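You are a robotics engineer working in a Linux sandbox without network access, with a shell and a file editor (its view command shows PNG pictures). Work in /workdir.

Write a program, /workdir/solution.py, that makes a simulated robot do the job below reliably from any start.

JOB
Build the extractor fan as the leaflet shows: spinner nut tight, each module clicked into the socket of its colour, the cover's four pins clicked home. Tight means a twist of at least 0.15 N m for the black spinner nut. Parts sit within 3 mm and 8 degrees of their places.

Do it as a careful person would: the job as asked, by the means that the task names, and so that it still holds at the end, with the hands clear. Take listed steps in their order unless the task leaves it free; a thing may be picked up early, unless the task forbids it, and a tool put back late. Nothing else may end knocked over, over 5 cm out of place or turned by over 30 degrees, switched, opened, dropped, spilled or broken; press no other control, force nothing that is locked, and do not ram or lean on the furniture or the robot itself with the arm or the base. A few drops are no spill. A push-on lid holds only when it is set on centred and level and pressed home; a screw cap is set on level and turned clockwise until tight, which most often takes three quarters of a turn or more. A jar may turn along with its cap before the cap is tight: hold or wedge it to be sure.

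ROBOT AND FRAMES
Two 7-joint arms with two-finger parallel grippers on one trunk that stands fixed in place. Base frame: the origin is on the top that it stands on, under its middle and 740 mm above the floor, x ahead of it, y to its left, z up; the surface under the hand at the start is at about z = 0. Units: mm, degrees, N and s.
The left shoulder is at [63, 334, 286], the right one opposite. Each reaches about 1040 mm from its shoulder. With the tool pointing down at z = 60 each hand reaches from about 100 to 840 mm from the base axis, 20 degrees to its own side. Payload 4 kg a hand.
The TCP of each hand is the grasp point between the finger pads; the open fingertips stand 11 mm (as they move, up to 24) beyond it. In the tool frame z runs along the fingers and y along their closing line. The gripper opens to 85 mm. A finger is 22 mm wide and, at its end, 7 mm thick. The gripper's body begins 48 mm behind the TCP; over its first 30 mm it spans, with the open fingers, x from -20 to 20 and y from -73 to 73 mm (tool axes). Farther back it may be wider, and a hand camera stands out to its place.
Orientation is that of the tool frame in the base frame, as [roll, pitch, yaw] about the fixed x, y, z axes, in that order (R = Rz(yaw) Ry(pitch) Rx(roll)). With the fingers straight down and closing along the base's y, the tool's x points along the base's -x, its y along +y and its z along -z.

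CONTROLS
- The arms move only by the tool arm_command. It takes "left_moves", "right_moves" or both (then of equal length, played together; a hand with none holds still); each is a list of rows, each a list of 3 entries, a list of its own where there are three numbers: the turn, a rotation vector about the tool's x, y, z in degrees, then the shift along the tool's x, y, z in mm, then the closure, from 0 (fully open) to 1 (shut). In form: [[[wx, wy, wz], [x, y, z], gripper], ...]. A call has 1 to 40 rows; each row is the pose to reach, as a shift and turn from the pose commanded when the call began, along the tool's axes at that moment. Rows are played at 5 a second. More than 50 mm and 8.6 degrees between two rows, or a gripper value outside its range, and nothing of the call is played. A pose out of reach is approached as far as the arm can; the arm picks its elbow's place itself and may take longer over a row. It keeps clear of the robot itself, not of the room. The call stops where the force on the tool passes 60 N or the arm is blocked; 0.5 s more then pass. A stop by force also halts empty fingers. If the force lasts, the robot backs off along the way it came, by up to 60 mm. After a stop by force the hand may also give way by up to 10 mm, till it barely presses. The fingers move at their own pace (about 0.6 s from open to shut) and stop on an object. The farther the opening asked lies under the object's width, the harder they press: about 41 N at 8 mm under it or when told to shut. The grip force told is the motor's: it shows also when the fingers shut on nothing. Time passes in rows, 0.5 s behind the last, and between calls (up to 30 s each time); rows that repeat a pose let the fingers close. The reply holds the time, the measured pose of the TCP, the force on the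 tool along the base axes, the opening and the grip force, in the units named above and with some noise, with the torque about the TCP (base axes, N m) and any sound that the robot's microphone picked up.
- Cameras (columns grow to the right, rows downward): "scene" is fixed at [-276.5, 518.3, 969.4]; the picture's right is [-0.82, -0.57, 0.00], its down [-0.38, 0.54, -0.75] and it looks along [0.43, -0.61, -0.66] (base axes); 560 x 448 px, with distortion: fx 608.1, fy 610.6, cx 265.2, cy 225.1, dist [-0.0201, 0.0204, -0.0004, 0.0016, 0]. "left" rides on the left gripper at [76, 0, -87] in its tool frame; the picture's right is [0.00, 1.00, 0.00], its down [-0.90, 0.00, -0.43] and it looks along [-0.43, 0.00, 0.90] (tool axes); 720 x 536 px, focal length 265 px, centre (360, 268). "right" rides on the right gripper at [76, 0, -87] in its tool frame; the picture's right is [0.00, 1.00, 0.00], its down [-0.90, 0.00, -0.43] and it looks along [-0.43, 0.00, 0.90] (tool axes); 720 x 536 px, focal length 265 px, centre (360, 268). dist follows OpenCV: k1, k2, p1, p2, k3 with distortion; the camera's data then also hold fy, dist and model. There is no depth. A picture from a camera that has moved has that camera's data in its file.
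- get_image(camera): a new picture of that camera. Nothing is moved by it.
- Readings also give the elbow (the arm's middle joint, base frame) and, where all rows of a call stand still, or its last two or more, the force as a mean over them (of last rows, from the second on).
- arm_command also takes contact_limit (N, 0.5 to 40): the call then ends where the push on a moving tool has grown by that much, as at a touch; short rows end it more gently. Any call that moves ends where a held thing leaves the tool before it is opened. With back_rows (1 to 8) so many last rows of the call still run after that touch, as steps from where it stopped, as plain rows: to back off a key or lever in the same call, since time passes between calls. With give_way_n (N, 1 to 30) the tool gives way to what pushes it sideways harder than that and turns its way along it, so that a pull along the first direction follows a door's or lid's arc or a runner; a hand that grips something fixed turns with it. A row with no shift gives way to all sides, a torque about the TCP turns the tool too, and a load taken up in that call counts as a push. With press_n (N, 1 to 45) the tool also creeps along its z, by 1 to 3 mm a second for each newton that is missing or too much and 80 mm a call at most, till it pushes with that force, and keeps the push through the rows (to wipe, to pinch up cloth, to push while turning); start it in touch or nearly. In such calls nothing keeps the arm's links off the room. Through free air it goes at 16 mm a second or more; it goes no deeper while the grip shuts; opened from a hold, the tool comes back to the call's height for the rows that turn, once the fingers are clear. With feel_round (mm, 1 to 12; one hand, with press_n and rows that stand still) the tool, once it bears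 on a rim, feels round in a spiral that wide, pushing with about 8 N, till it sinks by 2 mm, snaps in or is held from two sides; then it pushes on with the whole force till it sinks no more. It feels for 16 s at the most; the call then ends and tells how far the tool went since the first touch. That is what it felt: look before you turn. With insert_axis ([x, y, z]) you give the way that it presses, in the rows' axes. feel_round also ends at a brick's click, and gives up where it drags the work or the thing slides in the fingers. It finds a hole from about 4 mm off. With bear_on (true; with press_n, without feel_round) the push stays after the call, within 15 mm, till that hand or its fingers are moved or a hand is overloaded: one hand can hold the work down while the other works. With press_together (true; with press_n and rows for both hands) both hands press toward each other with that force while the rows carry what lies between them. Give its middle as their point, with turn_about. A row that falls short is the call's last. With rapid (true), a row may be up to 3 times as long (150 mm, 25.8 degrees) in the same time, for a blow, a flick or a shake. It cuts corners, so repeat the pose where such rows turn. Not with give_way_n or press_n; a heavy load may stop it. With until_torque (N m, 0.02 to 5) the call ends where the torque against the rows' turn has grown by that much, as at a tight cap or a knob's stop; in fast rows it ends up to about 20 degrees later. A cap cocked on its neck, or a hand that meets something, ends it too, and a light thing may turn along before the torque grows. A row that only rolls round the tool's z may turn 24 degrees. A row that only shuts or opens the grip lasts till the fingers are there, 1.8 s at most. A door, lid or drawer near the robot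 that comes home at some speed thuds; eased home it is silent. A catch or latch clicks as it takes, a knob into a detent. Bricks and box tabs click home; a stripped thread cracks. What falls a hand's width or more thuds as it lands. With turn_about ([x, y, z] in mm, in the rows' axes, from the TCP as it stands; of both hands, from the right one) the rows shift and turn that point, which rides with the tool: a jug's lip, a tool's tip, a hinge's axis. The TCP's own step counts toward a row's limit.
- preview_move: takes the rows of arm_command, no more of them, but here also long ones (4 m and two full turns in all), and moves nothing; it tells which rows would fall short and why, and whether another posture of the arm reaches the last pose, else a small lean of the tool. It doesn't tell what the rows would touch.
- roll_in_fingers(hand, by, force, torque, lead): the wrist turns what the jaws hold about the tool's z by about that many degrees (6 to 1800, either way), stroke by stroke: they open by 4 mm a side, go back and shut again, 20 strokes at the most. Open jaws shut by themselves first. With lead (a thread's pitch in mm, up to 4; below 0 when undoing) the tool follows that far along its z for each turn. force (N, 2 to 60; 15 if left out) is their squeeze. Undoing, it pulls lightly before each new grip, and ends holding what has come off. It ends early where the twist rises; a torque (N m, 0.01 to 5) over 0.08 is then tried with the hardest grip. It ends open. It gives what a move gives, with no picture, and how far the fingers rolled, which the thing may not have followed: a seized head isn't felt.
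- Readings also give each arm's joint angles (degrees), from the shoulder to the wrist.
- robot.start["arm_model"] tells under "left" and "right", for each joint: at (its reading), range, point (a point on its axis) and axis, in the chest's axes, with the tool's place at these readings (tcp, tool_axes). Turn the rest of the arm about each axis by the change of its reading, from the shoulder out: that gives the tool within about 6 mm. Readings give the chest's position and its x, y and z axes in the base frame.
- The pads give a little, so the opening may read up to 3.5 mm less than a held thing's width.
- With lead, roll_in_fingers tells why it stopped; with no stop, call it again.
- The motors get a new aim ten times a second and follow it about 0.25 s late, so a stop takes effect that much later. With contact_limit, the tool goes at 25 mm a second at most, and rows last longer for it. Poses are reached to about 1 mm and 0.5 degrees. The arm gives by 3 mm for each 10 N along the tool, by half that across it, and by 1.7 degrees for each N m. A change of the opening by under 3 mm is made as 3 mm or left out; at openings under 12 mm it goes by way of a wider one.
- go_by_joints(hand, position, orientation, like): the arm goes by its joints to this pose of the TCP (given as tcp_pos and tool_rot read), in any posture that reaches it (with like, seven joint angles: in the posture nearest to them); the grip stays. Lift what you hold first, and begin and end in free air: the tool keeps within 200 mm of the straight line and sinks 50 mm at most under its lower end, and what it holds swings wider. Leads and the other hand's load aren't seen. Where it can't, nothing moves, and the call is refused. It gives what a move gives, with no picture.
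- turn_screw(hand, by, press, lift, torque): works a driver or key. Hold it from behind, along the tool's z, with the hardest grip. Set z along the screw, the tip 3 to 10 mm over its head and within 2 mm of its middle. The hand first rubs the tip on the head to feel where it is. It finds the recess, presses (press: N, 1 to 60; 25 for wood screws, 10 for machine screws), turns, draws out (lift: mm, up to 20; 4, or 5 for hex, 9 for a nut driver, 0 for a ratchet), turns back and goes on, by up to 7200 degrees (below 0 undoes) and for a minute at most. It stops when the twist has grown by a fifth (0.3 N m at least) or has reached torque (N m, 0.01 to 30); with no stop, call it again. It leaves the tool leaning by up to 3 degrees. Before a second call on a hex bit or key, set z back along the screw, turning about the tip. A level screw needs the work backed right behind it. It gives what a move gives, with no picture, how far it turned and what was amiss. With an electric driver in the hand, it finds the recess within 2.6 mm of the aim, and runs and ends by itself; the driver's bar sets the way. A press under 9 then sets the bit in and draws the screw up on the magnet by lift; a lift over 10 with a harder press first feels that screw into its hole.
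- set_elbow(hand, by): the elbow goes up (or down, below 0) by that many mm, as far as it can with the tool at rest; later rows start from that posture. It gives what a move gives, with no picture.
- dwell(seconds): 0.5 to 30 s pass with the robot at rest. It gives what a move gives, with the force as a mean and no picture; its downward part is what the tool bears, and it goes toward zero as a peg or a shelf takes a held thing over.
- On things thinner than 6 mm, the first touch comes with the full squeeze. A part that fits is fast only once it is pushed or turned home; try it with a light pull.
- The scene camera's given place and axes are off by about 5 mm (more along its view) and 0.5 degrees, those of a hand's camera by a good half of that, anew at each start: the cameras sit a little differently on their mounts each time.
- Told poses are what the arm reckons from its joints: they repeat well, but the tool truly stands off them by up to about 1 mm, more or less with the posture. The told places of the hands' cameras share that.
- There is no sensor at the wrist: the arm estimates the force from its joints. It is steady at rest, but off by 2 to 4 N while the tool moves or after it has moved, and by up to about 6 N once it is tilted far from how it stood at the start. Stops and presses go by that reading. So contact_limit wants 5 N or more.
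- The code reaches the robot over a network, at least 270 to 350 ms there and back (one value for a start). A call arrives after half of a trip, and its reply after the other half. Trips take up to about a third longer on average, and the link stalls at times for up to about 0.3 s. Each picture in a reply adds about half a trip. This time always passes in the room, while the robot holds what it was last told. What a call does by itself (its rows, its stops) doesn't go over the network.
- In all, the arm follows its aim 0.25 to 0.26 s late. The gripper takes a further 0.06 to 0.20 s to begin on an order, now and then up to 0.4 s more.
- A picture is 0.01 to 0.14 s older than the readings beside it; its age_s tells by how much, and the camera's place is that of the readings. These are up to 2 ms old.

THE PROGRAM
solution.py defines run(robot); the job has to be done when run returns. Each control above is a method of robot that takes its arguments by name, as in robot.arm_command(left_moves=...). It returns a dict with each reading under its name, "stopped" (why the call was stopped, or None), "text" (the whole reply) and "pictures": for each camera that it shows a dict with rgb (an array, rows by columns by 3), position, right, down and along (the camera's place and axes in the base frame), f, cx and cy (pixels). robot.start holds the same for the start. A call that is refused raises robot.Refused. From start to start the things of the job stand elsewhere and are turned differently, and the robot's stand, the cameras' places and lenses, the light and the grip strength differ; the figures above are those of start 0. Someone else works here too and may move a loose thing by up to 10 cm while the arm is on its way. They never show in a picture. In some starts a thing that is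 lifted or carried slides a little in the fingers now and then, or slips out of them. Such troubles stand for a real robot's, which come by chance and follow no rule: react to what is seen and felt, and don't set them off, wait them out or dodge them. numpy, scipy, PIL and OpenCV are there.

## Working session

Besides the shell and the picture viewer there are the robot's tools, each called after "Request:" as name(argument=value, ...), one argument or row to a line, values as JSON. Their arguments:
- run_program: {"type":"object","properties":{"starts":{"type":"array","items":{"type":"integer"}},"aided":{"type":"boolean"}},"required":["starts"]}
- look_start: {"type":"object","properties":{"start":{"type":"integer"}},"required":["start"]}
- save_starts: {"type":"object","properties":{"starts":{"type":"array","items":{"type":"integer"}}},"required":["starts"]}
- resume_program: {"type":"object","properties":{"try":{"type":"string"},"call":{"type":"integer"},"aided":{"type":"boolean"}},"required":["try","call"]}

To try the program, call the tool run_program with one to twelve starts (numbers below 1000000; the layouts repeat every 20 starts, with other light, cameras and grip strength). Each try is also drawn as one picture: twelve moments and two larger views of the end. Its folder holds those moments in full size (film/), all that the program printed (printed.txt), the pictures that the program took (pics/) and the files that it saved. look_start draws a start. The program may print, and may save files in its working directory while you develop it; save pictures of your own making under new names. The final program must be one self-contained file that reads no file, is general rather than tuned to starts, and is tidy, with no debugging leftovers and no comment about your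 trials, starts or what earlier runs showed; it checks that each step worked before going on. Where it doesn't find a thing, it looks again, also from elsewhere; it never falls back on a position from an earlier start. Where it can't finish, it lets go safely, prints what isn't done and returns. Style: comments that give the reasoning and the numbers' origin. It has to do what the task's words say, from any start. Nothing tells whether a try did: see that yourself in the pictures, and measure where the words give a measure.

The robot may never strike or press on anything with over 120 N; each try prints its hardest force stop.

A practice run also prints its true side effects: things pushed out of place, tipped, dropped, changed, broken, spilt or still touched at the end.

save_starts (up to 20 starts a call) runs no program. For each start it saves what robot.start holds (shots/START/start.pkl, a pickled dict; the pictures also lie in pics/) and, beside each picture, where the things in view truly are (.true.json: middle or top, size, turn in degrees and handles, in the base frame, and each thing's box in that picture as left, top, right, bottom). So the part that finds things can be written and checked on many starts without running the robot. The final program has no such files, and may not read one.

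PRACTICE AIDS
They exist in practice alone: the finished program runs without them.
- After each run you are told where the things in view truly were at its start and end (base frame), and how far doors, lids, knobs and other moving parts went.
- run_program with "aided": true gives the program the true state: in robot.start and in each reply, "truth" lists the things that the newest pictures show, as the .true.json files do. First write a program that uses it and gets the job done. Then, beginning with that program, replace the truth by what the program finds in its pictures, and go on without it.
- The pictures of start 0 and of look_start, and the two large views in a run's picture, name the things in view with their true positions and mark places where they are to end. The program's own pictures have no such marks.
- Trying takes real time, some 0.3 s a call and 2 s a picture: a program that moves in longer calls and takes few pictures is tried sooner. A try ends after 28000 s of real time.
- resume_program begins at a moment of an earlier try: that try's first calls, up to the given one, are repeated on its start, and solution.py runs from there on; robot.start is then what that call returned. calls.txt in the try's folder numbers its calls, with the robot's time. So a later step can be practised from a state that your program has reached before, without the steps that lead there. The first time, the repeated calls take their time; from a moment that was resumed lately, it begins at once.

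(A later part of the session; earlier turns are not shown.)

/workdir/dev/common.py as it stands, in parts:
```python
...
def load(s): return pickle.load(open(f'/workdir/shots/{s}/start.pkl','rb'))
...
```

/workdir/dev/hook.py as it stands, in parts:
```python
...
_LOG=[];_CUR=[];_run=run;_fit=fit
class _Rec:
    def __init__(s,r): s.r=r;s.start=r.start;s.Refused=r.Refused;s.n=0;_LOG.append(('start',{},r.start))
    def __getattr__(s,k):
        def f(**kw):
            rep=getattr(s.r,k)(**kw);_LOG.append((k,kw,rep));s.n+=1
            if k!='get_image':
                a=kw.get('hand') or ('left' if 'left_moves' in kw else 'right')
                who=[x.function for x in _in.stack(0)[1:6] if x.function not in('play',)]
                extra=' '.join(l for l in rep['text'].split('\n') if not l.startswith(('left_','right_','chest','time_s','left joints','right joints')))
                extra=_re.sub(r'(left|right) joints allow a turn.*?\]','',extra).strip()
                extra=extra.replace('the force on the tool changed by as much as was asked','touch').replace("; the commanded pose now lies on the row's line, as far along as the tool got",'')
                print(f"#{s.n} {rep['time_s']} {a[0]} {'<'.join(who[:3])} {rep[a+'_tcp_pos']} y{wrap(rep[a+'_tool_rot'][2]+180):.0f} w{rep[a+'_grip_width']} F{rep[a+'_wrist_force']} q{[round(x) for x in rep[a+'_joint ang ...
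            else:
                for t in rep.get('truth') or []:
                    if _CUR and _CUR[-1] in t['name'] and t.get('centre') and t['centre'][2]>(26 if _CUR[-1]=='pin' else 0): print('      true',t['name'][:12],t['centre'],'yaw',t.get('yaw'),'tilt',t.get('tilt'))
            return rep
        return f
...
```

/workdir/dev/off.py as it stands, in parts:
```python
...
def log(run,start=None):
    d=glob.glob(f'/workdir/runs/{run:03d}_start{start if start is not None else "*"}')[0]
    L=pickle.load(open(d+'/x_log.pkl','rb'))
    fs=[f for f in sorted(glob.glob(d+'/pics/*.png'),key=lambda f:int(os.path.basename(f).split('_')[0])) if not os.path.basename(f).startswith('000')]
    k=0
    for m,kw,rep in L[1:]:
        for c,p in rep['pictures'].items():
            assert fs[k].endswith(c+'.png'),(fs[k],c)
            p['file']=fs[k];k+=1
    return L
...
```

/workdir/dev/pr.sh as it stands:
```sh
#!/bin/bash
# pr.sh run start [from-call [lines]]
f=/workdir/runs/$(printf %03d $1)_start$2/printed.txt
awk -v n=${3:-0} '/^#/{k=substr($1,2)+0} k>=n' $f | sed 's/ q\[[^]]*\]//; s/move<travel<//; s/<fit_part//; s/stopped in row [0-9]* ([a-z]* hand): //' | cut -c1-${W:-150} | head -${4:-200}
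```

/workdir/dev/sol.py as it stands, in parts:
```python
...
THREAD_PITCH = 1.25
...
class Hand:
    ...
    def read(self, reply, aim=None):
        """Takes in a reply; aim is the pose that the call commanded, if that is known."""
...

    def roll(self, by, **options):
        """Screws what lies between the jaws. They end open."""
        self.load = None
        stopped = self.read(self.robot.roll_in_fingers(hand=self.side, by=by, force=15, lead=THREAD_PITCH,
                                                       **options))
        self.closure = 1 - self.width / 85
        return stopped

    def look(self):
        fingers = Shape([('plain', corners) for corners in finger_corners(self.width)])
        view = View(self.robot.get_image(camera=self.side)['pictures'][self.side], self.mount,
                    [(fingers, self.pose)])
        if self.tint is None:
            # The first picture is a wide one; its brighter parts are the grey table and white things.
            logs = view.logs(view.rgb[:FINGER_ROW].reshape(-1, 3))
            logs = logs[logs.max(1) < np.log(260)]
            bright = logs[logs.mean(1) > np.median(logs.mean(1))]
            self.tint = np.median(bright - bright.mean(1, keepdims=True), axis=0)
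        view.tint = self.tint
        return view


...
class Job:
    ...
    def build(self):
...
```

Request:
run_program(
  starts=[22,23],
  aided=true,
)

```text
start 22: the program ran to its end; ended at 234 s after 85 calls; force stops 0; side effects: none; picture: runs/020_start22/film.png
truly, at the start (base frame, mm): fan motor middle [415.0, -10.0, 42.0], turned -90.0 degrees; fan impeller middle [227.0, 60.0, 21.0], turned -90.0 degrees; louvred fan cover middle [331.0, -420.0, 38.0], turned -90.0 degrees; black spinner nut middle [415.0, -90.0, 17.0], turned -90.0 degrees; blue timer module middle [195.0, -28.0, 22.0], turned -90.0 degrees; green humidity module middle [195.0, -84.0, 22.0], turned -90.0 degrees; orange terminal module middle [245.0, -28.0, 22.0], turned -90.0 degrees; red fuse module middle [245.0, -84.0, 22.0], turned -90.0 degrees; grey push pin middle [201.0, -355.0, 25.0], turned -90.0 degrees; grey push pin middle [201.0, -400.0, 25.0], turned -90.0 degrees; grey push pin middle [201.0, -445.0, 25.0], turned -90.0 degrees; grey push pin middle [201.0, -490.0, 25.0], turned -90.0 degrees; extractor fan leaflet middle [574.0, -193.0, 133.0], turned -89.0 degrees; yellow t-shirt middle [492.0, -659.0, 39.0], its own corners (two of the hem, then the upper outer ends) [[489.0, -740.0, 6.0], [470.0, -664.0, 5.0], [590.0, -640.0, 5.0], [421.0, -721.0, 7.0]], the middle of its top edge [543.0, -565.0, 6.0], 17% lying open; shallow washing basket middle [502.0, -667.0, 43.0], turned -89.0 degrees; folded green t-shirt middle [456.0, 265.0, 40.0], turned -89.0 degrees
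truly, at the end (base frame, mm): fan motor middle [266.0, -209.0, 46.0], turned -93.0 degrees; fan impeller middle [266.0, -209.0, 58.0], turned -93.0 degrees; louvred fan cover middle [331.0, -420.0, 38.0], turned -90.0 degrees; black spinner nut middle [266.0, -209.0, 81.0], turned 75.0 degrees; blue timer module middle [195.0, -28.0, 22.0], turned -90.0 degrees; green humidity module middle [195.0, -84.0, 22.0], turned -90.0 degrees; orange terminal module middle [245.0, -28.0, 22.0], turned -90.0 degrees; red fuse module middle [245.0, -84.0, 22.0], turned -90.0 degrees; grey push pin middle [201.0, -355.0, 25.0], turned -90.0 degrees; grey push pin middle [201.0, -400.0, 25.0], turned -90.0 degrees; grey push pin middle [201.0, -445.0, 25.0], turned -90.0 degrees; grey push pin middle [201.0, -490.0, 25.0], turned -90.0 degrees; folded green t-shirt middle [456.0, 265.0, 40.0], turned -89.0 degrees; yellow t-shirt middle [492.0, -659.0, 39.0], its own corners (two of the hem, then the upper outer ends) [[489.0, -740.0, 6.0], [470.0, -664.0, 5.0], [590.0, -640.0, 5.0], [421.0, -721.0, 7.0]], the middle of its top edge [543.0, -565.0, 6.0], 17% lying open; folded blue t-shirt middle [454.0, 257.0, 19.0], turned -91.0 degrees; shallow washing basket middle [502.0, -667.0, 43.0], turned -89.0 degrees
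rue black spinne [266.0, -211.0, 100.0] yaw -105.0 tilt 0
   fit check_load NUT n72 sup 0.96 shown 0.78 at [ 265.3 -210.7   92.3] yaw -14.1 tilt 0.2 moved [-0.1 -0.1 -0.1]
   fit check_load NUT n72 sup 0.97 shown 0.80 at [ 265.2 -210.2   92. ] yaw -14.6 tilt 2.1 moved [-0.3  0.4 -0.3]
   fit track HOUSING n72 sup 0.99 shown 0.74 at [ 264.7 -210.6   53.1] yaw 0.1 tilt 0.0 moved [ 0.1 -0.2 -0.1]
#73 147.9 l move<set_in<fit_part [265.4, -211.0, 111.1] y105 w25.5 F[0.0, -0.2, -0.7] q[65, 47, -8, 72, 6, 61, 2]  
      true black spinne [266.0, -211.0, 93.0] yaw -105.0 tilt 0
   fit check_load NUT n74 sup 0.84 shown 0.77 at [ 264.9 -211.1   84.9] yaw -14.9 tilt 0.2 moved [-0.4  0.   0. ]
   fit check_load NUT n74 sup 0.91 shown 0.79 at [ 264.8 -210.9   85.4] yaw -14.2 tilt 2.3 moved [-0.5  0.3  0.5]
   fit track HOUSING n74 sup 0.99 shown 0.72 at [ 264.3 -210.7   53.1] yaw 0.1 tilt 0.0 moved [-0.3 -0.1  0. ]
#75 150.1 l move<set_in<fit_part [265.5, -210.8, 108.2] y105 w25.5 F[0.3, -0.3, -0.2] q[65, 47, -8, 73, 6, 61, 2]  
#76 152.4 l lower<set_in<fit_part [265.6, -211.0, 102.9] y105 w25.5 F[0.5, -0.7, 0.2] q[65, 48, -8, 73, 7, 60, 2] 7 stopped in row 6 (left hand): touch
#77 215.0 l roll<tighten<fit_part [265.6, -209.6, 99.8] y-76 w38.4 F[2.1, 0.4, -0.6] q[45, 58, -52, 73, 45, 70, 157]  fingers rolled: 900.0 strokes: 6
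#78 216.6 l open_to<tighten<fit_part [265.5, -209.6, 99.8] y-76 w44.4 F[2.1, 0.4, -0.7] q[45, 58, -52, 73, 45, 70, 157]  
#79 218.7 l move<rise<tighten [265.4, -209.5, 144.7] y-76 w44.4 F[0.8, 0.5, -0.4] q[45, 55, -53, 70, 43, 75, 159]  
      true black spinne [266.0, -209.0, 81.0] yaw 75.0 tilt 0
#81 221.4 l raise_elbow<travel<look_at [265.2, -209.7, 144.6] y-76 w44.4 F[0.5, 0.3, 0.6] q[58, 46, -22, 71, 17, 66, 175]  left hand out of reach, approached as far as the arm can: row 1
#82 226.3 l move<travel<look_at [260.7, -196.8, 182.0] y61 w44.4 F[1.5, -0.1, -0.2] q[78, 46, 11, 61, 0, 80, 49]  
#83 228.9 l move<travel<look_at [258.9, -193.1, 194.3] y111 w44.4 F[1.0, 1.6, -0.5] q[75, 52, 18, 48, -12, 96, 7]  
      true black spinne [266.0, -209.0, 81.0] yaw 75.0 tilt 0
   fit track HOUSING n84 sup 0.98 shown 1.00 at [ 265.2 -209.3   52.8] yaw -0.6 tilt 0.0 moved [ 0.9  1.4 -0.3]
   fit inspect NUT n84 sup 0.89 shown 1.00 at [ 265.1 -209.2   72.9] yaw 0.1 tilt 0.3 moved [0.3 1.5 2.4]
nut: the nut did not take the thread
#85 233.4 l move<travel<make_way [390.7, 200.7, 280.9] y159 w44.4 F[0.0, 0.4, -0.6] q[53, 9, 37, 103, -6, 70, 7]  
real 343 cpu 8

start 23: the program ran to its end; ended at 240 s after 87 calls; force stops 0; side effects: none; picture: runs/020_start23/film.png
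truly, at the start (base frame, mm): fan motor middle [415.0, -10.0, 42.0], turned -90.0 degrees; fan impeller middle [227.0, 60.0, 21.0], turned -90.0 degrees; louvred fan cover middle [331.0, -420.0, 38.0], turned -90.0 degrees; black spinner nut middle [415.0, -90.0, 17.0], turned -90.0 degrees; blue timer module middle [195.0, -28.0, 22.0], turned -90.0 degrees; green humidity module middle [195.0, -84.0, 22.0], turned -90.0 degrees; orange terminal module middle [245.0, -28.0, 22.0], turned -90.0 degrees; red fuse module middle [245.0, -84.0, 22.0], turned -90.0 degrees; grey push pin middle [201.0, -355.0, 25.0], turned -90.0 degrees; grey push pin middle [201.0, -400.0, 25.0], turned -90.0 degrees; grey push pin middle [201.0, -445.0, 25.0], turned -90.0 degrees; extractor fan leaflet middle [579.0, -131.0, 133.0], turned -88.0 degrees; yellow t-shirt middle [414.0, -656.0, 39.0], its own corners (two of the hem, then the upper outer ends) [[410.0, -737.0, 6.0], [391.0, -661.0, 5.0], [512.0, -639.0, 5.0], [341.0, -717.0, 7.0]], the middle of its top edge [466.0, -563.0, 6.0], 17% lying open; shallow washing basket middle [424.0, -665.0, 43.0], turned -90.0 degrees; fan housing middle [265.0, -210.0, 49.0], turned -90.0 degrees; brown work board middle [315.0, -210.0, 25.0], turned -90.0 degrees
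truly, at the end (base frame, mm): fan motor middle [265.0, -209.0, 46.0], turned -92.0 degrees; fan impeller middle [265.0, -209.0, 58.0], turned -92.0 degrees; louvred fan cover middle [331.0, -420.0, 38.0], turned -90.0 degrees; black spinner nut middle [265.0, -209.0, 81.0], turned 74.0 degrees; blue timer module middle [195.0, -28.0, 22.0], turned -90.0 degrees; green humidity module middle [195.0, -84.0, 22.0], turned -90.0 degrees; orange terminal module middle [245.0, -28.0, 22.0], turned -90.0 degrees; red fuse module middle [245.0, -84.0, 22.0], turned -90.0 degrees; grey push pin middle [201.0, -355.0, 25.0], turned -90.0 degrees; grey push pin middle [201.0, -400.0, 25.0], turned -90.0 degrees; grey push pin middle [201.0, -445.0, 25.0], turned -90.0 degrees; grey push pin middle [201.0, -490.0, 25.0], turned -90.0 degrees; yellow t-shirt middle [414.0, -656.0, 39.0], its own corners (two of the hem, then the upper outer ends) [[410.0, -737.0, 6.0], [391.0, -661.0, 5.0], [512.0, -639.0, 5.0], [341.0, -717.0, 7.0]], the middle of its top edge [466.0, -563.0, 6.0], 17% lying open; folded green t-shirt middle [456.0, 265.0, 40.0], turned -89.0 degrees; shallow washing basket middle [424.0, -665.0, 43.0], turned -90.0 degrees; folded blue t-shirt middle [454.0, 257.0, 19.0], turned -91.0 degrees
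black spinne [266.0, -211.0, 101.0] yaw -106.0 tilt 0
   fit check_load NUT n74 sup 0.98 shown 0.77 at [ 265.8 -211.2   92. ] yaw -15.0 tilt 0.1 moved [0.1 0.5 0. ]
   fit check_load NUT n74 sup 1.00 shown 0.78 at [ 265.7 -210.7   91.8] yaw -15.0 tilt 1.7 moved [-0.   0.9 -0.2]
   fit track HOUSING n74 sup 0.97 shown 0.76 at [ 265.3 -210.6   52.6] yaw 0.0 tilt 0.0 moved [-0.2  0.2 -0.1]
#75 154.1 l move<set_in<fit_part [265.8, -211.2, 110.3] y105 w25.5 F[-0.6, -1.2, 2.0] q[66, 47, -6, 73, 5, 61, 2]  
      true black spinne [266.0, -211.0, 92.0] yaw -106.0 tilt 0
   fit check_load NUT n76 sup 0.93 shown 0.78 at [ 265.7 -211.1   83.9] yaw -15.0 tilt 0.1 moved [-0.1 -0.2 -0.1]
   fit check_load NUT n76 sup 0.94 shown 0.80 at [ 265.7 -211.1   84.3] yaw -14.6 tilt 1.8 moved [-0.1 -0.1  0.4]
   fit track HOUSING n76 sup 0.97 shown 0.74 at [ 265.3 -210.7   52.9] yaw 0.0 tilt 0.0 moved [-0.  -0.2  0.3]
#77 156.2 l move<set_in<fit_part [265.6, -211.0, 108.3] y105 w25.5 F[-1.1, 0.5, 2.2] q[66, 47, -6, 73, 5, 60, 2]  
#78 158.6 l lower<set_in<fit_part [265.9, -211.5, 102.6] y105 w25.5 F[0.4, 0.2, 2.4] q[66, 47, -6, 73, 5, 60, 2] 7 stopped in row 6 (left hand): touch
#79 221.2 l roll<tighten<fit_part [264.3, -208.5, 100.2] y-75 w38.4 F[-0.1, -0.7, 0.6] q[45, 58, -52, 73, 45, 70, 157]  fingers rolled: 900.0 strokes: 6
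#80 222.7 l open_to<tighten<fit_part [264.3, -208.4, 100.2] y-75 w44.5 F[-0.1, -0.6, 0.7] q[45, 58, -52, 73, 45, 70, 157]  
#81 224.7 l move<rise<tighten [264.9, -208.5, 145.4] y-75 w44.5 F[-0.2, -0.3, -1.0] q[45, 55, -54, 70, 42, 75, 158]  
      true black spinne [265.0, -209.0, 81.0] yaw 74.0 tilt 0
#83 227.7 l raise_elbow<travel<look_at [265.2, -208.7, 145.4] y-75 w44.5 F[-0.1, 0.6, 0.7] q[57, 46, -23, 71, 18, 66, 174]  left hand out of reach, approached as far as the arm can: row 1
#84 232.7 l move<travel<look_at [260.2, -197.4, 181.1] y61 w44.5 F[-0.8, 0.5, 0.9] q[78, 46, 11, 61, 0, 80, 49]  
#85 235.3 l move<travel<look_at [260.0, -193.7, 194.1] y111 w44.5 F[0.6, -0.7, 1.1] q[75, 52, 18, 48, -12, 96, 7]  
      true black spinne [265.0, -209.0, 81.0] yaw 74.0 tilt 0
   fit track HOUSING n86 sup 0.99 shown 1.00 at [ 265.  -210.    52.9] yaw -0.7 tilt 0.0 moved [-0.2  0.7  0. ]
   fit inspect NUT n86 sup 0.91 shown 1.00 at [ 265.  -209.9   73.4] yaw 1.0 tilt 0.6 moved [-0.7  1.1  3.2]
nut: the nut did not take the thread
#87 239.8 l move<travel<make_way [390.6, 200.0, 280.7] y158 w44.5 F[-0.2, 0.7, 0.0] q[54, 9, 38, 103, -6, 70, 8]  
real 352 cpu 9
```

```bash
cd /workdir/dev && python -c "
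from off import *
L=log(20,22)
print(L[77][1]); print(L[77][2]['text']); print({k:v for k,v in L[77][2].items() if k not in('text','pictures','truth')})
"; cd ..; grep -h -i "roll" runs/01[0-3]*/printed.txt | cut -c1-260 | head -30; dev/pr.sh 20 22 0 75
```

```text
{'hand': 'left', 'by': 1750, 'force': 15, 'lead': 1.25}
time_s: 215.0
left_tcp_pos: [265.6, -209.6, 99.8]
left_tool_rot: [180.0, 0.1, 104.5]
left_wrist_force: [2.1, 0.4, -0.6]
left_mean force: [2.08, 0.31, -0.7]
left_moment: [-0.2, 0.13, 0.11]
left_grip_width: 38.4
left_finger_force: 0.1
left_joint angles: [45.4, 57.9, -51.6, 72.9, 45.1, 69.7, 157.1]
left_elbow: [313.9, 83.0, 514.0]
right_tcp_pos: [390.1, -620.5, 280.1]
right_tool_rot: [179.9, 0.1, -41.0]
right_wrist_force: [-1.4, -0.8, 0.3]
right_mean force: [-1.43, -0.79, 0.27]
right_moment: [0.0, -0.18, -0.11]
right_grip_width: 85.1
right_finger_force: 0.1
right_joint angles: [-11.5, 22.5, 43.6, 88.9, -15.7, 75.0, 15.9]
right_elbow: [220.1, -369.9, 673.0]
chest position: [0.2, -0.1, 285.8]
chest axes: [[1.0, 0.0, 0.0], [0.0, 1.0, 0.0], [0.0, 0.0, 1.0]]
fingers rolled: 900.0
strokes: 6
{'stopped': None, 'time_s': 215.0, 'left_tcp_pos': [265.6, -209.6, 99.8], 'left_tool_rot': [180.0, 0.1, 104.5], 'left_wrist_force': [2.1, 0.4, -0.6], 'left_mean force': [2.08, 0.31, -0.7], 'left_moment': [-0.2, 0.13, 0.11], 'left_grip_width': 38.4, 'left_finger_force': 0.1, 'left_joint angles': [45.4, 57.9, -51.6, 72.9, 45.1, 69.7, 157.1], 'left_elbow': [313.9, 83.0, 514.0], 'right_tcp_pos': [390.1, -620.5, 280.1], 'right_tool_rot': [179.9, 0.1, -41.0], 'right_wrist_force': [-1.4, -0.8, 0.3], 'right_mean force': [-1.43, -0.79, 0.27], 'right_moment': [0.0, -0.18, -0.11], 'right_grip_width': 85.1, 'right_finger_force': 0.1, 'right_joint angles': [-11.5, 22.5, 43.6, 88.9, -15.7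, 75.0, 15.9], 'right_elbow': [220.1, -369.9, 673.0], 'chest position': [0.2, -0.1, 285.8], 'chest axes': [[1.0, 0.0, 0.0], [0.0, 1.0, 0.0], [0.0, 0.0, 1.0]], 'fingers rolled': 900.0, 'strokes': 6}
393.7 left roll_in_fingers{'hand': 'left', 'by': 60, 'force': 15, 'torque': 0.5, 'lead': 1.25} cmd [ 265.7 -211.    96. ] err [-1.   0.3  0.5] [ -0.1   0.  -14.4] w 38.7 gf 0.1 F [-0.2 -2.6 -0.2] M [0.32, 0.09, -0.07] q [ 85  50  30  75 -26  62 143] the twist 
402.0 left roll_in_fingers{'hand': 'left', 'by': 60, 'force': 15, 'torque': 1.0, 'lead': 1.25} cmd [ 264.7 -210.7   96.5] err [2.  1.9 0.4] [  0.    0.  -59.7] w 38.5 gf 0.0 F [ 0.6 -1.3  0.5] M [-0.11, 0.18, 0.01] q [ 59  49 -19  74  16  60 174]  fingers roll
#1 4.4 l look_at [294.0, -188.0, 308.5] y114 w85.1 F[0.3, 0.4, -0.5]  
   fit find_housing HOUSING n2 sup 1.00 shown 1.00 at [ 264.6 -207.1   50.2] yaw 0.1 tilt 0.0 moved [-1.4  8.9 -2.8]
#3 9.0 l look_at [221.7, -219.2, 161.2] y-164 w85.1 F[0.0, 0.3, -0.3]  
#5 11.0 l raise_elbow<travel<look_at [221.5, -219.4, 160.7] y-164 w85.1 F[-0.4, 0.5, 0.6]  left hand out of reach, approached as far as the arm can: r
#6 15.1 l look_at [259.9, -193.4, 168.3] y110 w85.1 F[0.8, 1.0, -0.8]  
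#8 19.7 l look_at [304.9, -187.7, 160.6] y26 w85.1 F[0.2, -0.1, -0.7]  
   fit calibrate HOUSING n9 sup 0.99 shown 1.00 at [ 264.5 -209.9   53. ] yaw 0.1 tilt 0.0 moved [-0.1 -2.8  2.8] [ 1.8  0.1 -3.2] [ 0.18 -0.02 -0.02]
#10 24.9 l look_at [250.1, 5.5, 262.3] y120 w85.1 F[-0.2, 0.5, -0.8]  
#12 28.0 l make_way [389.7, 159.7, 278.9] y153 w85.1 F[0.0, 0.8, -0.2]  
#13 29.2 r raise_elbow<travel<look_at [421.6, -552.9, 383.1] y0 w85.1 F[0.0, 0.2, -0.1]  right hand out of reach, approached as far as the arm can: ro
#14 34.0 r look_at [350.9, -397.3, 269.4] y152 w85.1 F[0.1, -2.2, 1.3]  
#15 38.9 r look_at [284.0, -250.4, 163.3] y-64 w85.1 F[-1.4, -1.4, -0.1]  
#17 43.9 r look_at [270.2, -206.6, 172.2] y-150 w85.1 F[-0.6, -1.6, 0.1]  
#19 48.9 r look_at [238.9, -173.6, 163.7] y126 w85.1 F[-0.1, -0.5, -0.7]  
   fit calibrate HOUSING n20 sup 0.94 shown 1.00 at [ 265.7 -210.3   53.9] yaw -0.0 tilt 0.0 moved [ 1.2 -0.4  0.9] [ 2.  -0.3 -2.5] [ 0.23 -0.02 -0.1
#21 52.8 r look_at [237.6, -390.8, 263.1] y161 w85.1 F[-0.5, 0.8, 0.6]  
   recognised motor n22 at [414.4 -10.    9.8] yaw 89.9 tilt 0
   recognised impeller n22 at [226.3  59.9  10. ] yaw 60.1 tilt 0
   recognised nut n22 at [414.2 -89.7   9.8] yaw 0.9 tilt 0
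   recognised red module n22 at [243.7 -84.    9.8] yaw -1.2 tilt 0
   recognised green module n22 at [194.7 -84.    9.8] yaw -0.5 tilt 0
   recognised orange module n22 at [243.3 -27.5   9.8] yaw 0.2 tilt 0
   recognised blue module n22 at [194.6 -27.5   9.8] yaw 0.3 tilt 0
   recognised cover n22 at [ 331.2 -420.2   10. ] yaw -0.1 tilt 0
   recognised pin 1 n22 at [ 201.7 -445.    11.9] yaw -1.6 tilt 0
   recognised pin 2 n22 at [ 201.3 -490.    11.9] yaw -0.1 tilt 0
   recognised pin 3 n22 at [ 201.7 -400.    11.9] yaw -0.8 tilt 0
   recognised pin 4 n22 at [ 201.8 -355.2   11.9] yaw 0.7 tilt 0
#23 57.5 l look_at [383.9, 19.0, 200.1] y136 w85.1 F[1.2, 1.0, -0.4]  
      true fan motor [415.0, -10.0, 42.0] yaw -90.0 tilt 0
   recognised motor n24 at [414.7  -9.7   9.8] yaw 4.2 tilt 0
#25 60.5 r raise_elbow<travel<make_way [237.6, -390.7, 263.0] y161 w85.1 F[-1.7, 0.8, 0.1]  right hand out of reach, approached as far as the arm can:
#26 63.4 r make_way [390.4, -620.7, 280.0] y139 w85.1 F[-2.3, 0.5, 1.0]  
#27 65.4 l take [414.8, -9.4, 114.0] y124 w24.4 F[0.1, 0.9, -0.2]  
      true fan motor [415.0, -10.0, 42.0] yaw -90.0 tilt 0
   fit take MOTOR n28 sup 0.80 shown 1.00 at [414.5  -9.9   9.4] yaw 0.4 tilt 0.0 moved [-0.2 -0.2 -0.4]
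   fit take MOTOR n28 sup 0.79 shown 1.00 at [414.5  -9.9   9.4] yaw 0.3 tilt 0.0 moved [-0.  -0.1 -0. ]
#29 67.5 l move<take [414.8, -9.7, 106.0] y120 w24.4 F[0.1, 0.9, -0.1]  
#30 70.4 l lower<take [414.6, -9.2, 69.4] y120 w24.4 F[0.1, 0.5, -0.6] 7 
#31 72.2 l open_to<take [414.7, -9.4, 69.7] y120 w8.1 F[0.1, 0.4, -0.5]  
#32 74.1 l move<rise<take [414.9, -9.5, 91.4] y120 w8.1 F[0.9, -0.3, -1.8]  
#33 79.0 l set_in [265.3, -209.9, 102.2] y120 w8.1 F[0.7, -0.5, -2.6]  
      true fan motor [266.0, -210.0, 74.0] yaw -90.0 tilt 0
   fit check_load MOTOR n34 sup 0.82 shown 0.59 at [ 264.8 -210.2   41.9] yaw -0.7 tilt 0.0 moved [-0.7 -0.   0.1]
   fit check_load MOTOR n34 sup 0.82 shown 0.58 at [ 264.8 -210.3   42. ] yaw -0.6 tilt 0.4 moved [-0.7 -0.1  0.1]
   fit track HOUSING n34 sup 0.97 shown 0.81 at [ 264.4 -210.3   53.3] yaw 0.0 tilt 0.0 moved [-1.3 -0.  -0.5]
#35 81.3 l move<set_in [265.3, -210.1, 93.3] y120 w8.1 F[0.8, -0.1, -2.4]  
      true fan motor [266.0, -210.0, 66.0] yaw -90.0 tilt 0
   fit check_load MOTOR n36 sup 0.78 shown 0.59 at [ 264.8 -210.2   33.1] yaw -0.2 tilt 0.0 moved [-0.1  0.2  0.1]
   fit check_load MOTOR n36 sup 0.79 shown 0.58 at [ 264.9 -210.4   33.3] yaw -0.1 tilt 0.4 moved [0.1 0.1 0.3]
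   fit track HOUSING n36 sup 0.96 shown 0.82 at [ 264.5 -210.3   53.3] yaw 0.0 tilt 0.0 moved [ 0.1 -0.  -0. ]
#37 83.4 l move<set_in [265.1, -210.3, 90.5] y121 w8.1 F[0.5, -0.5, -3.2]  
#38 86.7 l lower<set_in [265.0, -210.4, 73.6] y121 w8.1 F[0.9, -0.2, -2.4] 7 touch
#39 88.4 l open_to<let_go [265.1, -210.5, 73.7] y121 w23.9 F[0.9, 0.0, -0.4]  
#40 90.7 l move<rise<let_go [264.7, -210.0, 124.9] y121 w23.9 F[-0.6, -0.5, 0.0]  
      true fan motor [266.0, -211.0, 46.0] yaw -90.0 tilt 0
#42 93.6 l look_at [257.4, -193.0, 188.0] y111 w23.9 F[1.3, 0.5, -1.3]  
      true fan motor [266.0, -211.0, 46.0] yaw -90.0 tilt 0
   fit track HOUSING n43 sup 0.99 shown 1.00 at [ 264.6 -210.3   53.2] yaw 0.1 tilt 0.0 moved [ 0.1 -0.  -0.1]
   fit inspect MOTOR n43 sup 0.89 shown 0.76 at [ 264.5 -210.2   13.1] yaw -0.5 tilt 0.5 moved [ 0.   0.3 -0.3]
motor: fitted
#44 97.5 l look_at [204.8, 96.2, 157.7] y121 w23.9 F[0.9, -0.3, -0.8]  
      true fan impeller [227.0, 60.0, 21.0] yaw -90.0 tilt 0
   recognised impeller n45 at [226.6  60.   10.1] yaw 59.9 tilt 0
#46 100.1 l take [227.0, 60.1, 71.1] y120 w48.1 F[0.5, 0.4, -1.2]  
      true fan impeller [227.0, 60.0, 21.0] yaw -90.0 tilt 0
   fit take IMPELLER n47 sup 0.97 shown 1.00 at [226.7  59.9   9.1] yaw 59.9 tilt 0.0 moved [ 0.1 -0.1 -1. ]
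   fit take IMPELLER n47 sup 0.99 shown 0.94 at [226.8  59.8   9.1] yaw 59.9 tilt 0.0 moved [ 0.1 -0.1  0. ]
#48 102.3 l move<take [227.2, 59.7, 61.8] y120 w48.1 F[1.3, 0.3, -1.1]  
#49 103.9 l lower<take [226.9, 59.9, 46.3] y120 w48.1 F[0.8, 0.0, -0.5] 7 
#50 105.6 l open_to<take [227.1, 59.6, 46.4] y120 w31.3 F[1.0, 0.0, -0.5]  
#51 107.6 l move<rise<take [227.0, 60.0, 67.8] y120 w31.3 F[0.6, 0.7, -1.2]  
#52 112.1 l set_in [264.8, -211.1, 130.1] y120 w31.3 F[-0.5, -0.6, -1.0]  
      true fan impeller [265.0, -210.0, 104.0] yaw -90.0 tilt 0
   fit check_load IMPELLER n53 sup 0.99 shown 0.72 at [ 264.2 -210.7   93. ] yaw 59.8 tilt 0.1 moved [-0.5  0.2  0.2]
```

```bash
cd /workdir; grep -h -i "roll_in" runs/01[0-3]*/printed.txt runs/00*/printed.txt | sed 's/ cmd .* q \[/ q[/' | cut -c1-330 | head -20; grep -n "roll_in" -A3 -B3 dev/base.py | head -40; grep -n "stopped" dev/base.py
```

```text
393.7 left roll_in_fingers{'hand': 'left', 'by': 60, 'force': 15, 'torque': 0.5, 'lead': 1.25} q[ 85  50  30  75 -26  62 143] the twist at the wrist rose to the torque asked for fingers rolled: 2.0 strokes: 2 stopped: the twist at the wrist rose to the torque asked for
402.0 left roll_in_fingers{'hand': 'left', 'by': 60, 'force': 15, 'torque': 1.0, 'lead': 1.25} q[ 59  49 -19  74  16  60 174]  fingers rolled: 60.0 strokes: 1
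120.9 left roll_in_fingers{'hand': 'left', 'by': 360, 'force': 15, 'torque': 0.2, 'lead': 1.5} q[ 55  51 -29  73  25  63  93]  fingers rolled: 360.0 strokes: 3
153.0 left roll_in_fingers{'hand': 'left', 'by': 360, 'force': 15, 'torque': 0.2, 'lead': 1.5} q[ 53  52 -34  73  30  64  90]  fingers rolled: 360.0 strokes: 3
185.6 left roll_in_fingers{'hand': 'left', 'by': 360, 'force': 15, 'torque': 0.2, 'lead': 1.5} q[ 52  52 -35  73  31  64  90]  fingers rolled: 360.0 strokes: 3
218.2 left roll_in_fingers{'hand': 'left', 'by': 360, 'force': 15, 'torque': 0.2, 'lead': 1.5} q[ 52  52 -36  74  32  63  89]  fingers rolled: 360.0 strokes: 3
251.9 left roll_in_fingers{'hand': 'left', 'by': 360, 'force': 15, 'torque': 0.25, 'lead': 1.25} q[ 52  52 -36  74  32  63  89]  fingers rolled: 360.0 strokes: 3
284.3 left roll_in_fingers{'hand': 'left', 'by': 360, 'force': 15, 'torque': 0.25, 'lead': 1.25} q[ 51  52 -36  75  32  63  89]  fingers rolled: 360.0 strokes: 3
317.1 left roll_in_fingers{'hand': 'left', 'by': 360, 'force': 15, 'torque': 0.25, 'lead': 1.25} q[ 51  52 -36  76  33  61  88]  fingers rolled: 360.0 strokes: 3
335.3 left roll_in_fingers{'hand': 'left', 'by': 100, 'force': 15, 'torque': 0.2, 'lead': 1.25} q[ 85  50  30  74 -26  63 142] the twist at the wrist rose to the torque asked for fingers rolled: 11.0 strokes: 2 stopped: the twist at the wrist rose to the torque asked for
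347.8 left roll_in_fingers{'hand': 'left', 'by': 100, 'force': 15, 'torque': 0.3, 'lead': 1.25} q[ 82  49  25  74 -21  62 152] the twist at the wrist rose to the torque asked for fingers rolled: 2.0 strokes: 2 stopped: the twist at the wrist rose to the torque asked for
21:        print(f"{rep['time_s']} {s.n} {tag} cmd {np.round(s.cp,1)} err {np.round(s.p-s.cp,1)} {np.round((s.R*s.cR.inv()).as_rotvec(degrees=True),1)} w {s.w} gf {rep[s.n+'_finger_force']} F {s.f} M {rep[s.n+'_moment']} q {np.round(rep[s.n+'_joint angles']).astype(int)}",rep['stopped'] or '',*extra)
30:        if rep['stopped'] or 'press_n' in kw or np.linalg.norm(s.p-s.cp)>4: s.cp=s.p.copy();s.cR=s.R
31:        if len(rows)>40 and not rep['stopped']: return s.go(p,R,None,step,turn,hold,**kw)
```

```bash
cd /workdir && python - <<'E'
import re
p='src/4_hand.py';s=open(p).read()
a=s.index('    def roll(');b=s.index('    def look(')
s=s[:a]+'''    def roll(self, by, **options):
        """Screws what lies between the jaws, which end open. Tells whether its twist stopped that."""
        self.load = stopped = None
        while by >= 6 and not stopped:      # a call lasts a minute at the most
            reply = self.robot.roll_in_fingers(hand=self.side, by=by, force=15, lead=THREAD_PITCH, **options)
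            stopped = self.read(reply)
            by -= max(reply['fingers rolled'], 30)
        self.closure = 1 - self.width / 85
        return 'twist' in (stopped or '')

'''+s[b:]
open(p,'w').write(s)
p='dev/hook.py';s=open(p).read()
s=s.replace('''    def __init__(s,r): s.r=r;s.start=r.start;s.Refused=r.Refused;s.n=0;_LOG.append(('start',{},r.start))
''','''    def __init__(s,r):
        s.r=r;s.start=r.start;s.Refused=r.Refused;s.n=0;s.old=[]
        if _RESUME:
            s.old=_load(_RESUME[0])[:_RESUME[1]+1];s.start=s.old[0][2]
        _LOG.append(('start',{},s.start))
''')
s=s.replace('''            rep=getattr(s.r,k)(**kw);_LOG''','''            if s.n+1<len(s.old):
                s.n+=1;m,_,rep=s.old[s.n];assert m==k,('diverged',s.n,m,k)
                for p in rep['pictures'].values(): p['rgb']=cv2.imread(p['file'])[...,::-1].copy()
                _LOG.append((k,kw,rep));return rep
            rep=getattr(s.r,k)(**kw);_LOG''')
s=s.replace('''class _Rec:''','''def _load(d):
    import glob,os
    d='/workdir/runs/'+d;L=_pk.load(open(d+'/x_log.pkl','rb'))
    fs=iter([f for f in sorted(glob.glob(d+'/pics/*.png'),key=lambda f:int(os.path.basename(f).split('_')[0])) if not os.path.basename(f).startswith('000')])
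    for m,kw,rep in L[1:]:
        for c,p in rep['pictures'].items():
            if 'file' not in p: p['file']=next(fs)
    return L
_print=print
def print(*a,**k):
    if not _RESUME or len(_LOG)>_RESUME[1]: _print(*a,**k)
class _Rec:''')
open(p,'w').write(s)
p='dev/off.py';s=open(p).read()
s=s.replace('''            assert fs[k].endswith''','''            if 'file' in p: continue
            assert fs[k].endswith''')
open(p,'w').write(s)
E
cat > dev/build.sh <<'E'
#!/bin/bash
# build.sh [clean | RUNDIR CALL]
cd /workdir; cat src/[1-9]_*.py > dev/sol.py; cp dev/sol.py solution.py
if [ "$1" != clean ]; then cat dev/hook.py >> solution.py
 if [ -n "$2" ]; then echo "_RESUME=('$1',$2)" >> solution.py; else echo "_RESUME=None" >> solution.py; fi; fi
python -c "import solution" && wc -l solution.py
E
dev/build.sh 020_start22 76; sed -n 70,80p runs/020_start22/calls.txt | cut -c1-150
```

```text
1138 solution.py
70 141.7 s arm_command
71 145.6 s arm_command
72 146.1 s get_image
73 147.9 s arm_command
74 148.3 s get_image
75 150.1 s arm_command
76 152.4 s arm_command
77 215.0 s roll_in_fingers
78 216.6 s arm_command
79 218.7 s arm_command
80 219.0 s get_image
```

Request:
resume_program(
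  try="020_start22",
  call=76,
  aided=true,
)

```text
start 22: the program ran to its end; ended at 486 s after 70 calls; force stops 0; side effects: none; picture: runs/021_start22/film.png
truly, at the start (base frame, mm): fan motor middle [415.0, -10.0, 42.0], turned -90.0 degrees; fan impeller middle [227.0, 60.0, 21.0], turned -90.0 degrees; louvred fan cover middle [331.0, -420.0, 38.0], turned -90.0 degrees; black spinner nut middle [415.0, -90.0, 17.0], turned -90.0 degrees; blue timer module middle [195.0, -28.0, 22.0], turned -90.0 degrees; green humidity module middle [195.0, -84.0, 22.0], turned -90.0 degrees; orange terminal module middle [245.0, -28.0, 22.0], turned -90.0 degrees; red fuse module middle [245.0, -84.0, 22.0], turned -90.0 degrees; grey push pin middle [201.0, -355.0, 25.0], turned -90.0 degrees; grey push pin middle [201.0, -400.0, 25.0], turned -90.0 degrees; grey push pin middle [201.0, -445.0, 25.0], turned -90.0 degrees; grey push pin middle [201.0, -490.0, 25.0], turned -90.0 degrees; extractor fan leaflet middle [574.0, -193.0, 133.0], turned -89.0 degrees; yellow t-shirt middle [492.0, -659.0, 39.0], its own corners (two of the hem, then the upper outer ends) [[489.0, -740.0, 6.0], [470.0, -664.0, 5.0], [590.0, -640.0, 5.0], [421.0, -721.0, 7.0]], the middle of its top edge [543.0, -565.0, 6.0], 17% lying open; shallow washing basket middle [502.0, -667.0, 43.0], turned -89.0 degrees; folded green t-shirt middle [456.0, 265.0, 40.0], turned -89.0 degrees
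truly, at the end (base frame, mm): fan motor middle [266.0, -210.0, 46.0], turned -89.0 degrees; fan impeller middle [266.0, -210.0, 57.0], turned -91.0 degrees; louvred fan cover middle [331.0, -420.0, 38.0], turned -90.0 degrees; black spinner nut middle [266.0, -210.0, 77.0], turned -117.0 degrees; blue timer module middle [195.0, -28.0, 22.0], turned -90.0 degrees; green humidity module middle [195.0, -84.0, 22.0], turned -90.0 degrees; orange terminal module middle [245.0, -28.0, 22.0], turned -90.0 degrees; red fuse module middle [207.0, -266.0, 66.0], turned -91.0 degrees; grey push pin middle [201.0, -355.0, 25.0], turned -90.0 degrees; grey push pin middle [201.0, -400.0, 25.0], turned -90.0 degrees; grey push pin middle [201.0, -445.0, 25.0], turned -90.0 degrees; grey push pin middle [201.0, -490.0, 25.0], turned -90.0 degrees; folded green t-shirt middle [456.0, 265.0, 40.0], turned -89.0 degrees; yellow t-shirt middle [492.0, -659.0, 39.0], its own corners (two of the hem, then the upper outer ends) [[489.0, -740.0, 6.0], [470.0, -664.0, 5.0], [590.0, -640.0, 5.0], [421.0, -721.0, 7.0]], the middle of its top edge [543.0, -565.0, 6.0], 17% lying open; folded blue t-shirt middle [454.0, 257.0, 19.0], turned -91.0 degrees; shallow washing basket middle [502.0, -667.0, 43.0], turned -89.0 degrees
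n132 sup 0.75 shown 0.62 at [ 206.5 -264.4   66.7] yaw -181.1 tilt 0.2 moved [0.  0.3 0. ]
   fit check_load red n132 sup 0.81 shown 0.63 at [ 206.2 -264.3   67.4] yaw -181.3 tilt 2.9 moved [-0.2  0.4  0.7]
   fit track HOUSING n132 sup 0.81 shown 0.58 at [ 265.2 -209.8   53.3] yaw -1.0 tilt 0.0 moved [ 0.1 -0.2  0.2]
#133 461.0 l move<set_in<fit_part [206.9, -264.7, 99.6] y89 w17.9 F[-0.1, 0.4, -0.7] q[68, 53, -17, 64, 15, 65, 6]  
#134 463.2 l lower<set_in<fit_part [206.9, -264.7, 94.6] y89 w17.9 F[0.4, 1.1, 0.4] q[68, 53, -16, 64, 15, 64, 6] 7 stopped in row 5 (left hand): touch
#135 465.9 l lower<fit_part<_fit_part [206.7, -264.8, 92.3] y89 w17.9 F[0.0, 1.9, -0.2] q[69, 53, -16, 65, 15, 64, 6] 15 stopped in row 8 (left hand): touch
#136 467.5 l open_to<let_go<fit_part [206.3, -264.7, 92.6] y89 w33.6 F[0.4, 1.2, -0.6] q[68, 54, -17, 64, 15, 65, 6]  
#137 469.4 l move<rise<let_go [206.9, -264.9, 128.7] y89 w33.6 F[0.6, 0.0, -1.4] q[68, 51, -17, 61, 14, 69, 6]  
#138 470.7 l move<travel<press [207.2, -263.4, 123.7] y89 w0.0 F[0.2, 0.3, -1.1] q[68, 52, -17, 62, 14, 68, 6]  
      true louvred fan  [331.0, -420.0, 38.0] yaw -90.0 tilt 0
      true red fuse mod [207.0, -265.0, 69.0] yaw -91.0 tilt 0
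   fit track HOUSING n139 sup 0.83 shown 0.63 at [ 265.  -209.9   53.3] yaw -0.5 tilt 0.0 moved [-0.1 -0.1 -0. ]
#140 472.9 l move<press<fit_part [207.8, -264.3, 113.1] y89 w0.0 F[0.8, -0.2, -1.2] q[68, 52, -17, 63, 14, 67, 6]  
#141 476.5 l lower<press<fit_part [207.7, -265.0, 103.1] y89 w0.0 F[0.1, -0.5, -0.5] q[68, 53, -17, 64, 15, 65, 6] 22 heard: snap stopped in row 13 (left hand): touch
#142 478.2 l move<rise<press [207.7, -264.3, 128.0] y89 w0.0 F[0.5, 0.0, -1.6] q[68, 51, -17, 62, 14, 68, 6]  
      true louvred fan  [331.0, -420.0, 38.0] yaw -90.0 tilt 0
      true red fuse mod [207.0, -266.0, 66.0] yaw -91.0 tilt 0
#144 481.1 l move<travel<look_at [202.1, -247.0, 188.7] y104 w0.0 F[0.1, 0.5, -1.1] q[73, 60, -13, 33, 10, 103, -4]  
      true louvred fan  [331.0, -420.0, 38.0] yaw -90.0 tilt 0
      true red fuse mod [207.0, -266.0, 66.0] yaw -91.0 tilt 0
   fit track HOUSING n145 sup 0.84 shown 0.83 at [ 264.9 -210.4   53.4] yaw -0.4 tilt 0.0 moved [-0.1 -0.5  0.1]
   fit inspect red n145 sup 0.48 shown 0.63 at [ 206.8 -268.1   56.9] yaw 1.5 tilt 1.0 moved [ 0.3 -2.7  3.6]
red module: the red module is not seen in its place
#146 485.9 l move<travel<make_way [391.1, 199.2, 280.2] y158 w0.0 F[-0.4, -0.2, -1.0] q[23, 9, 2, 102, 0, 69, 1]  
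real 830 cpu 10
```

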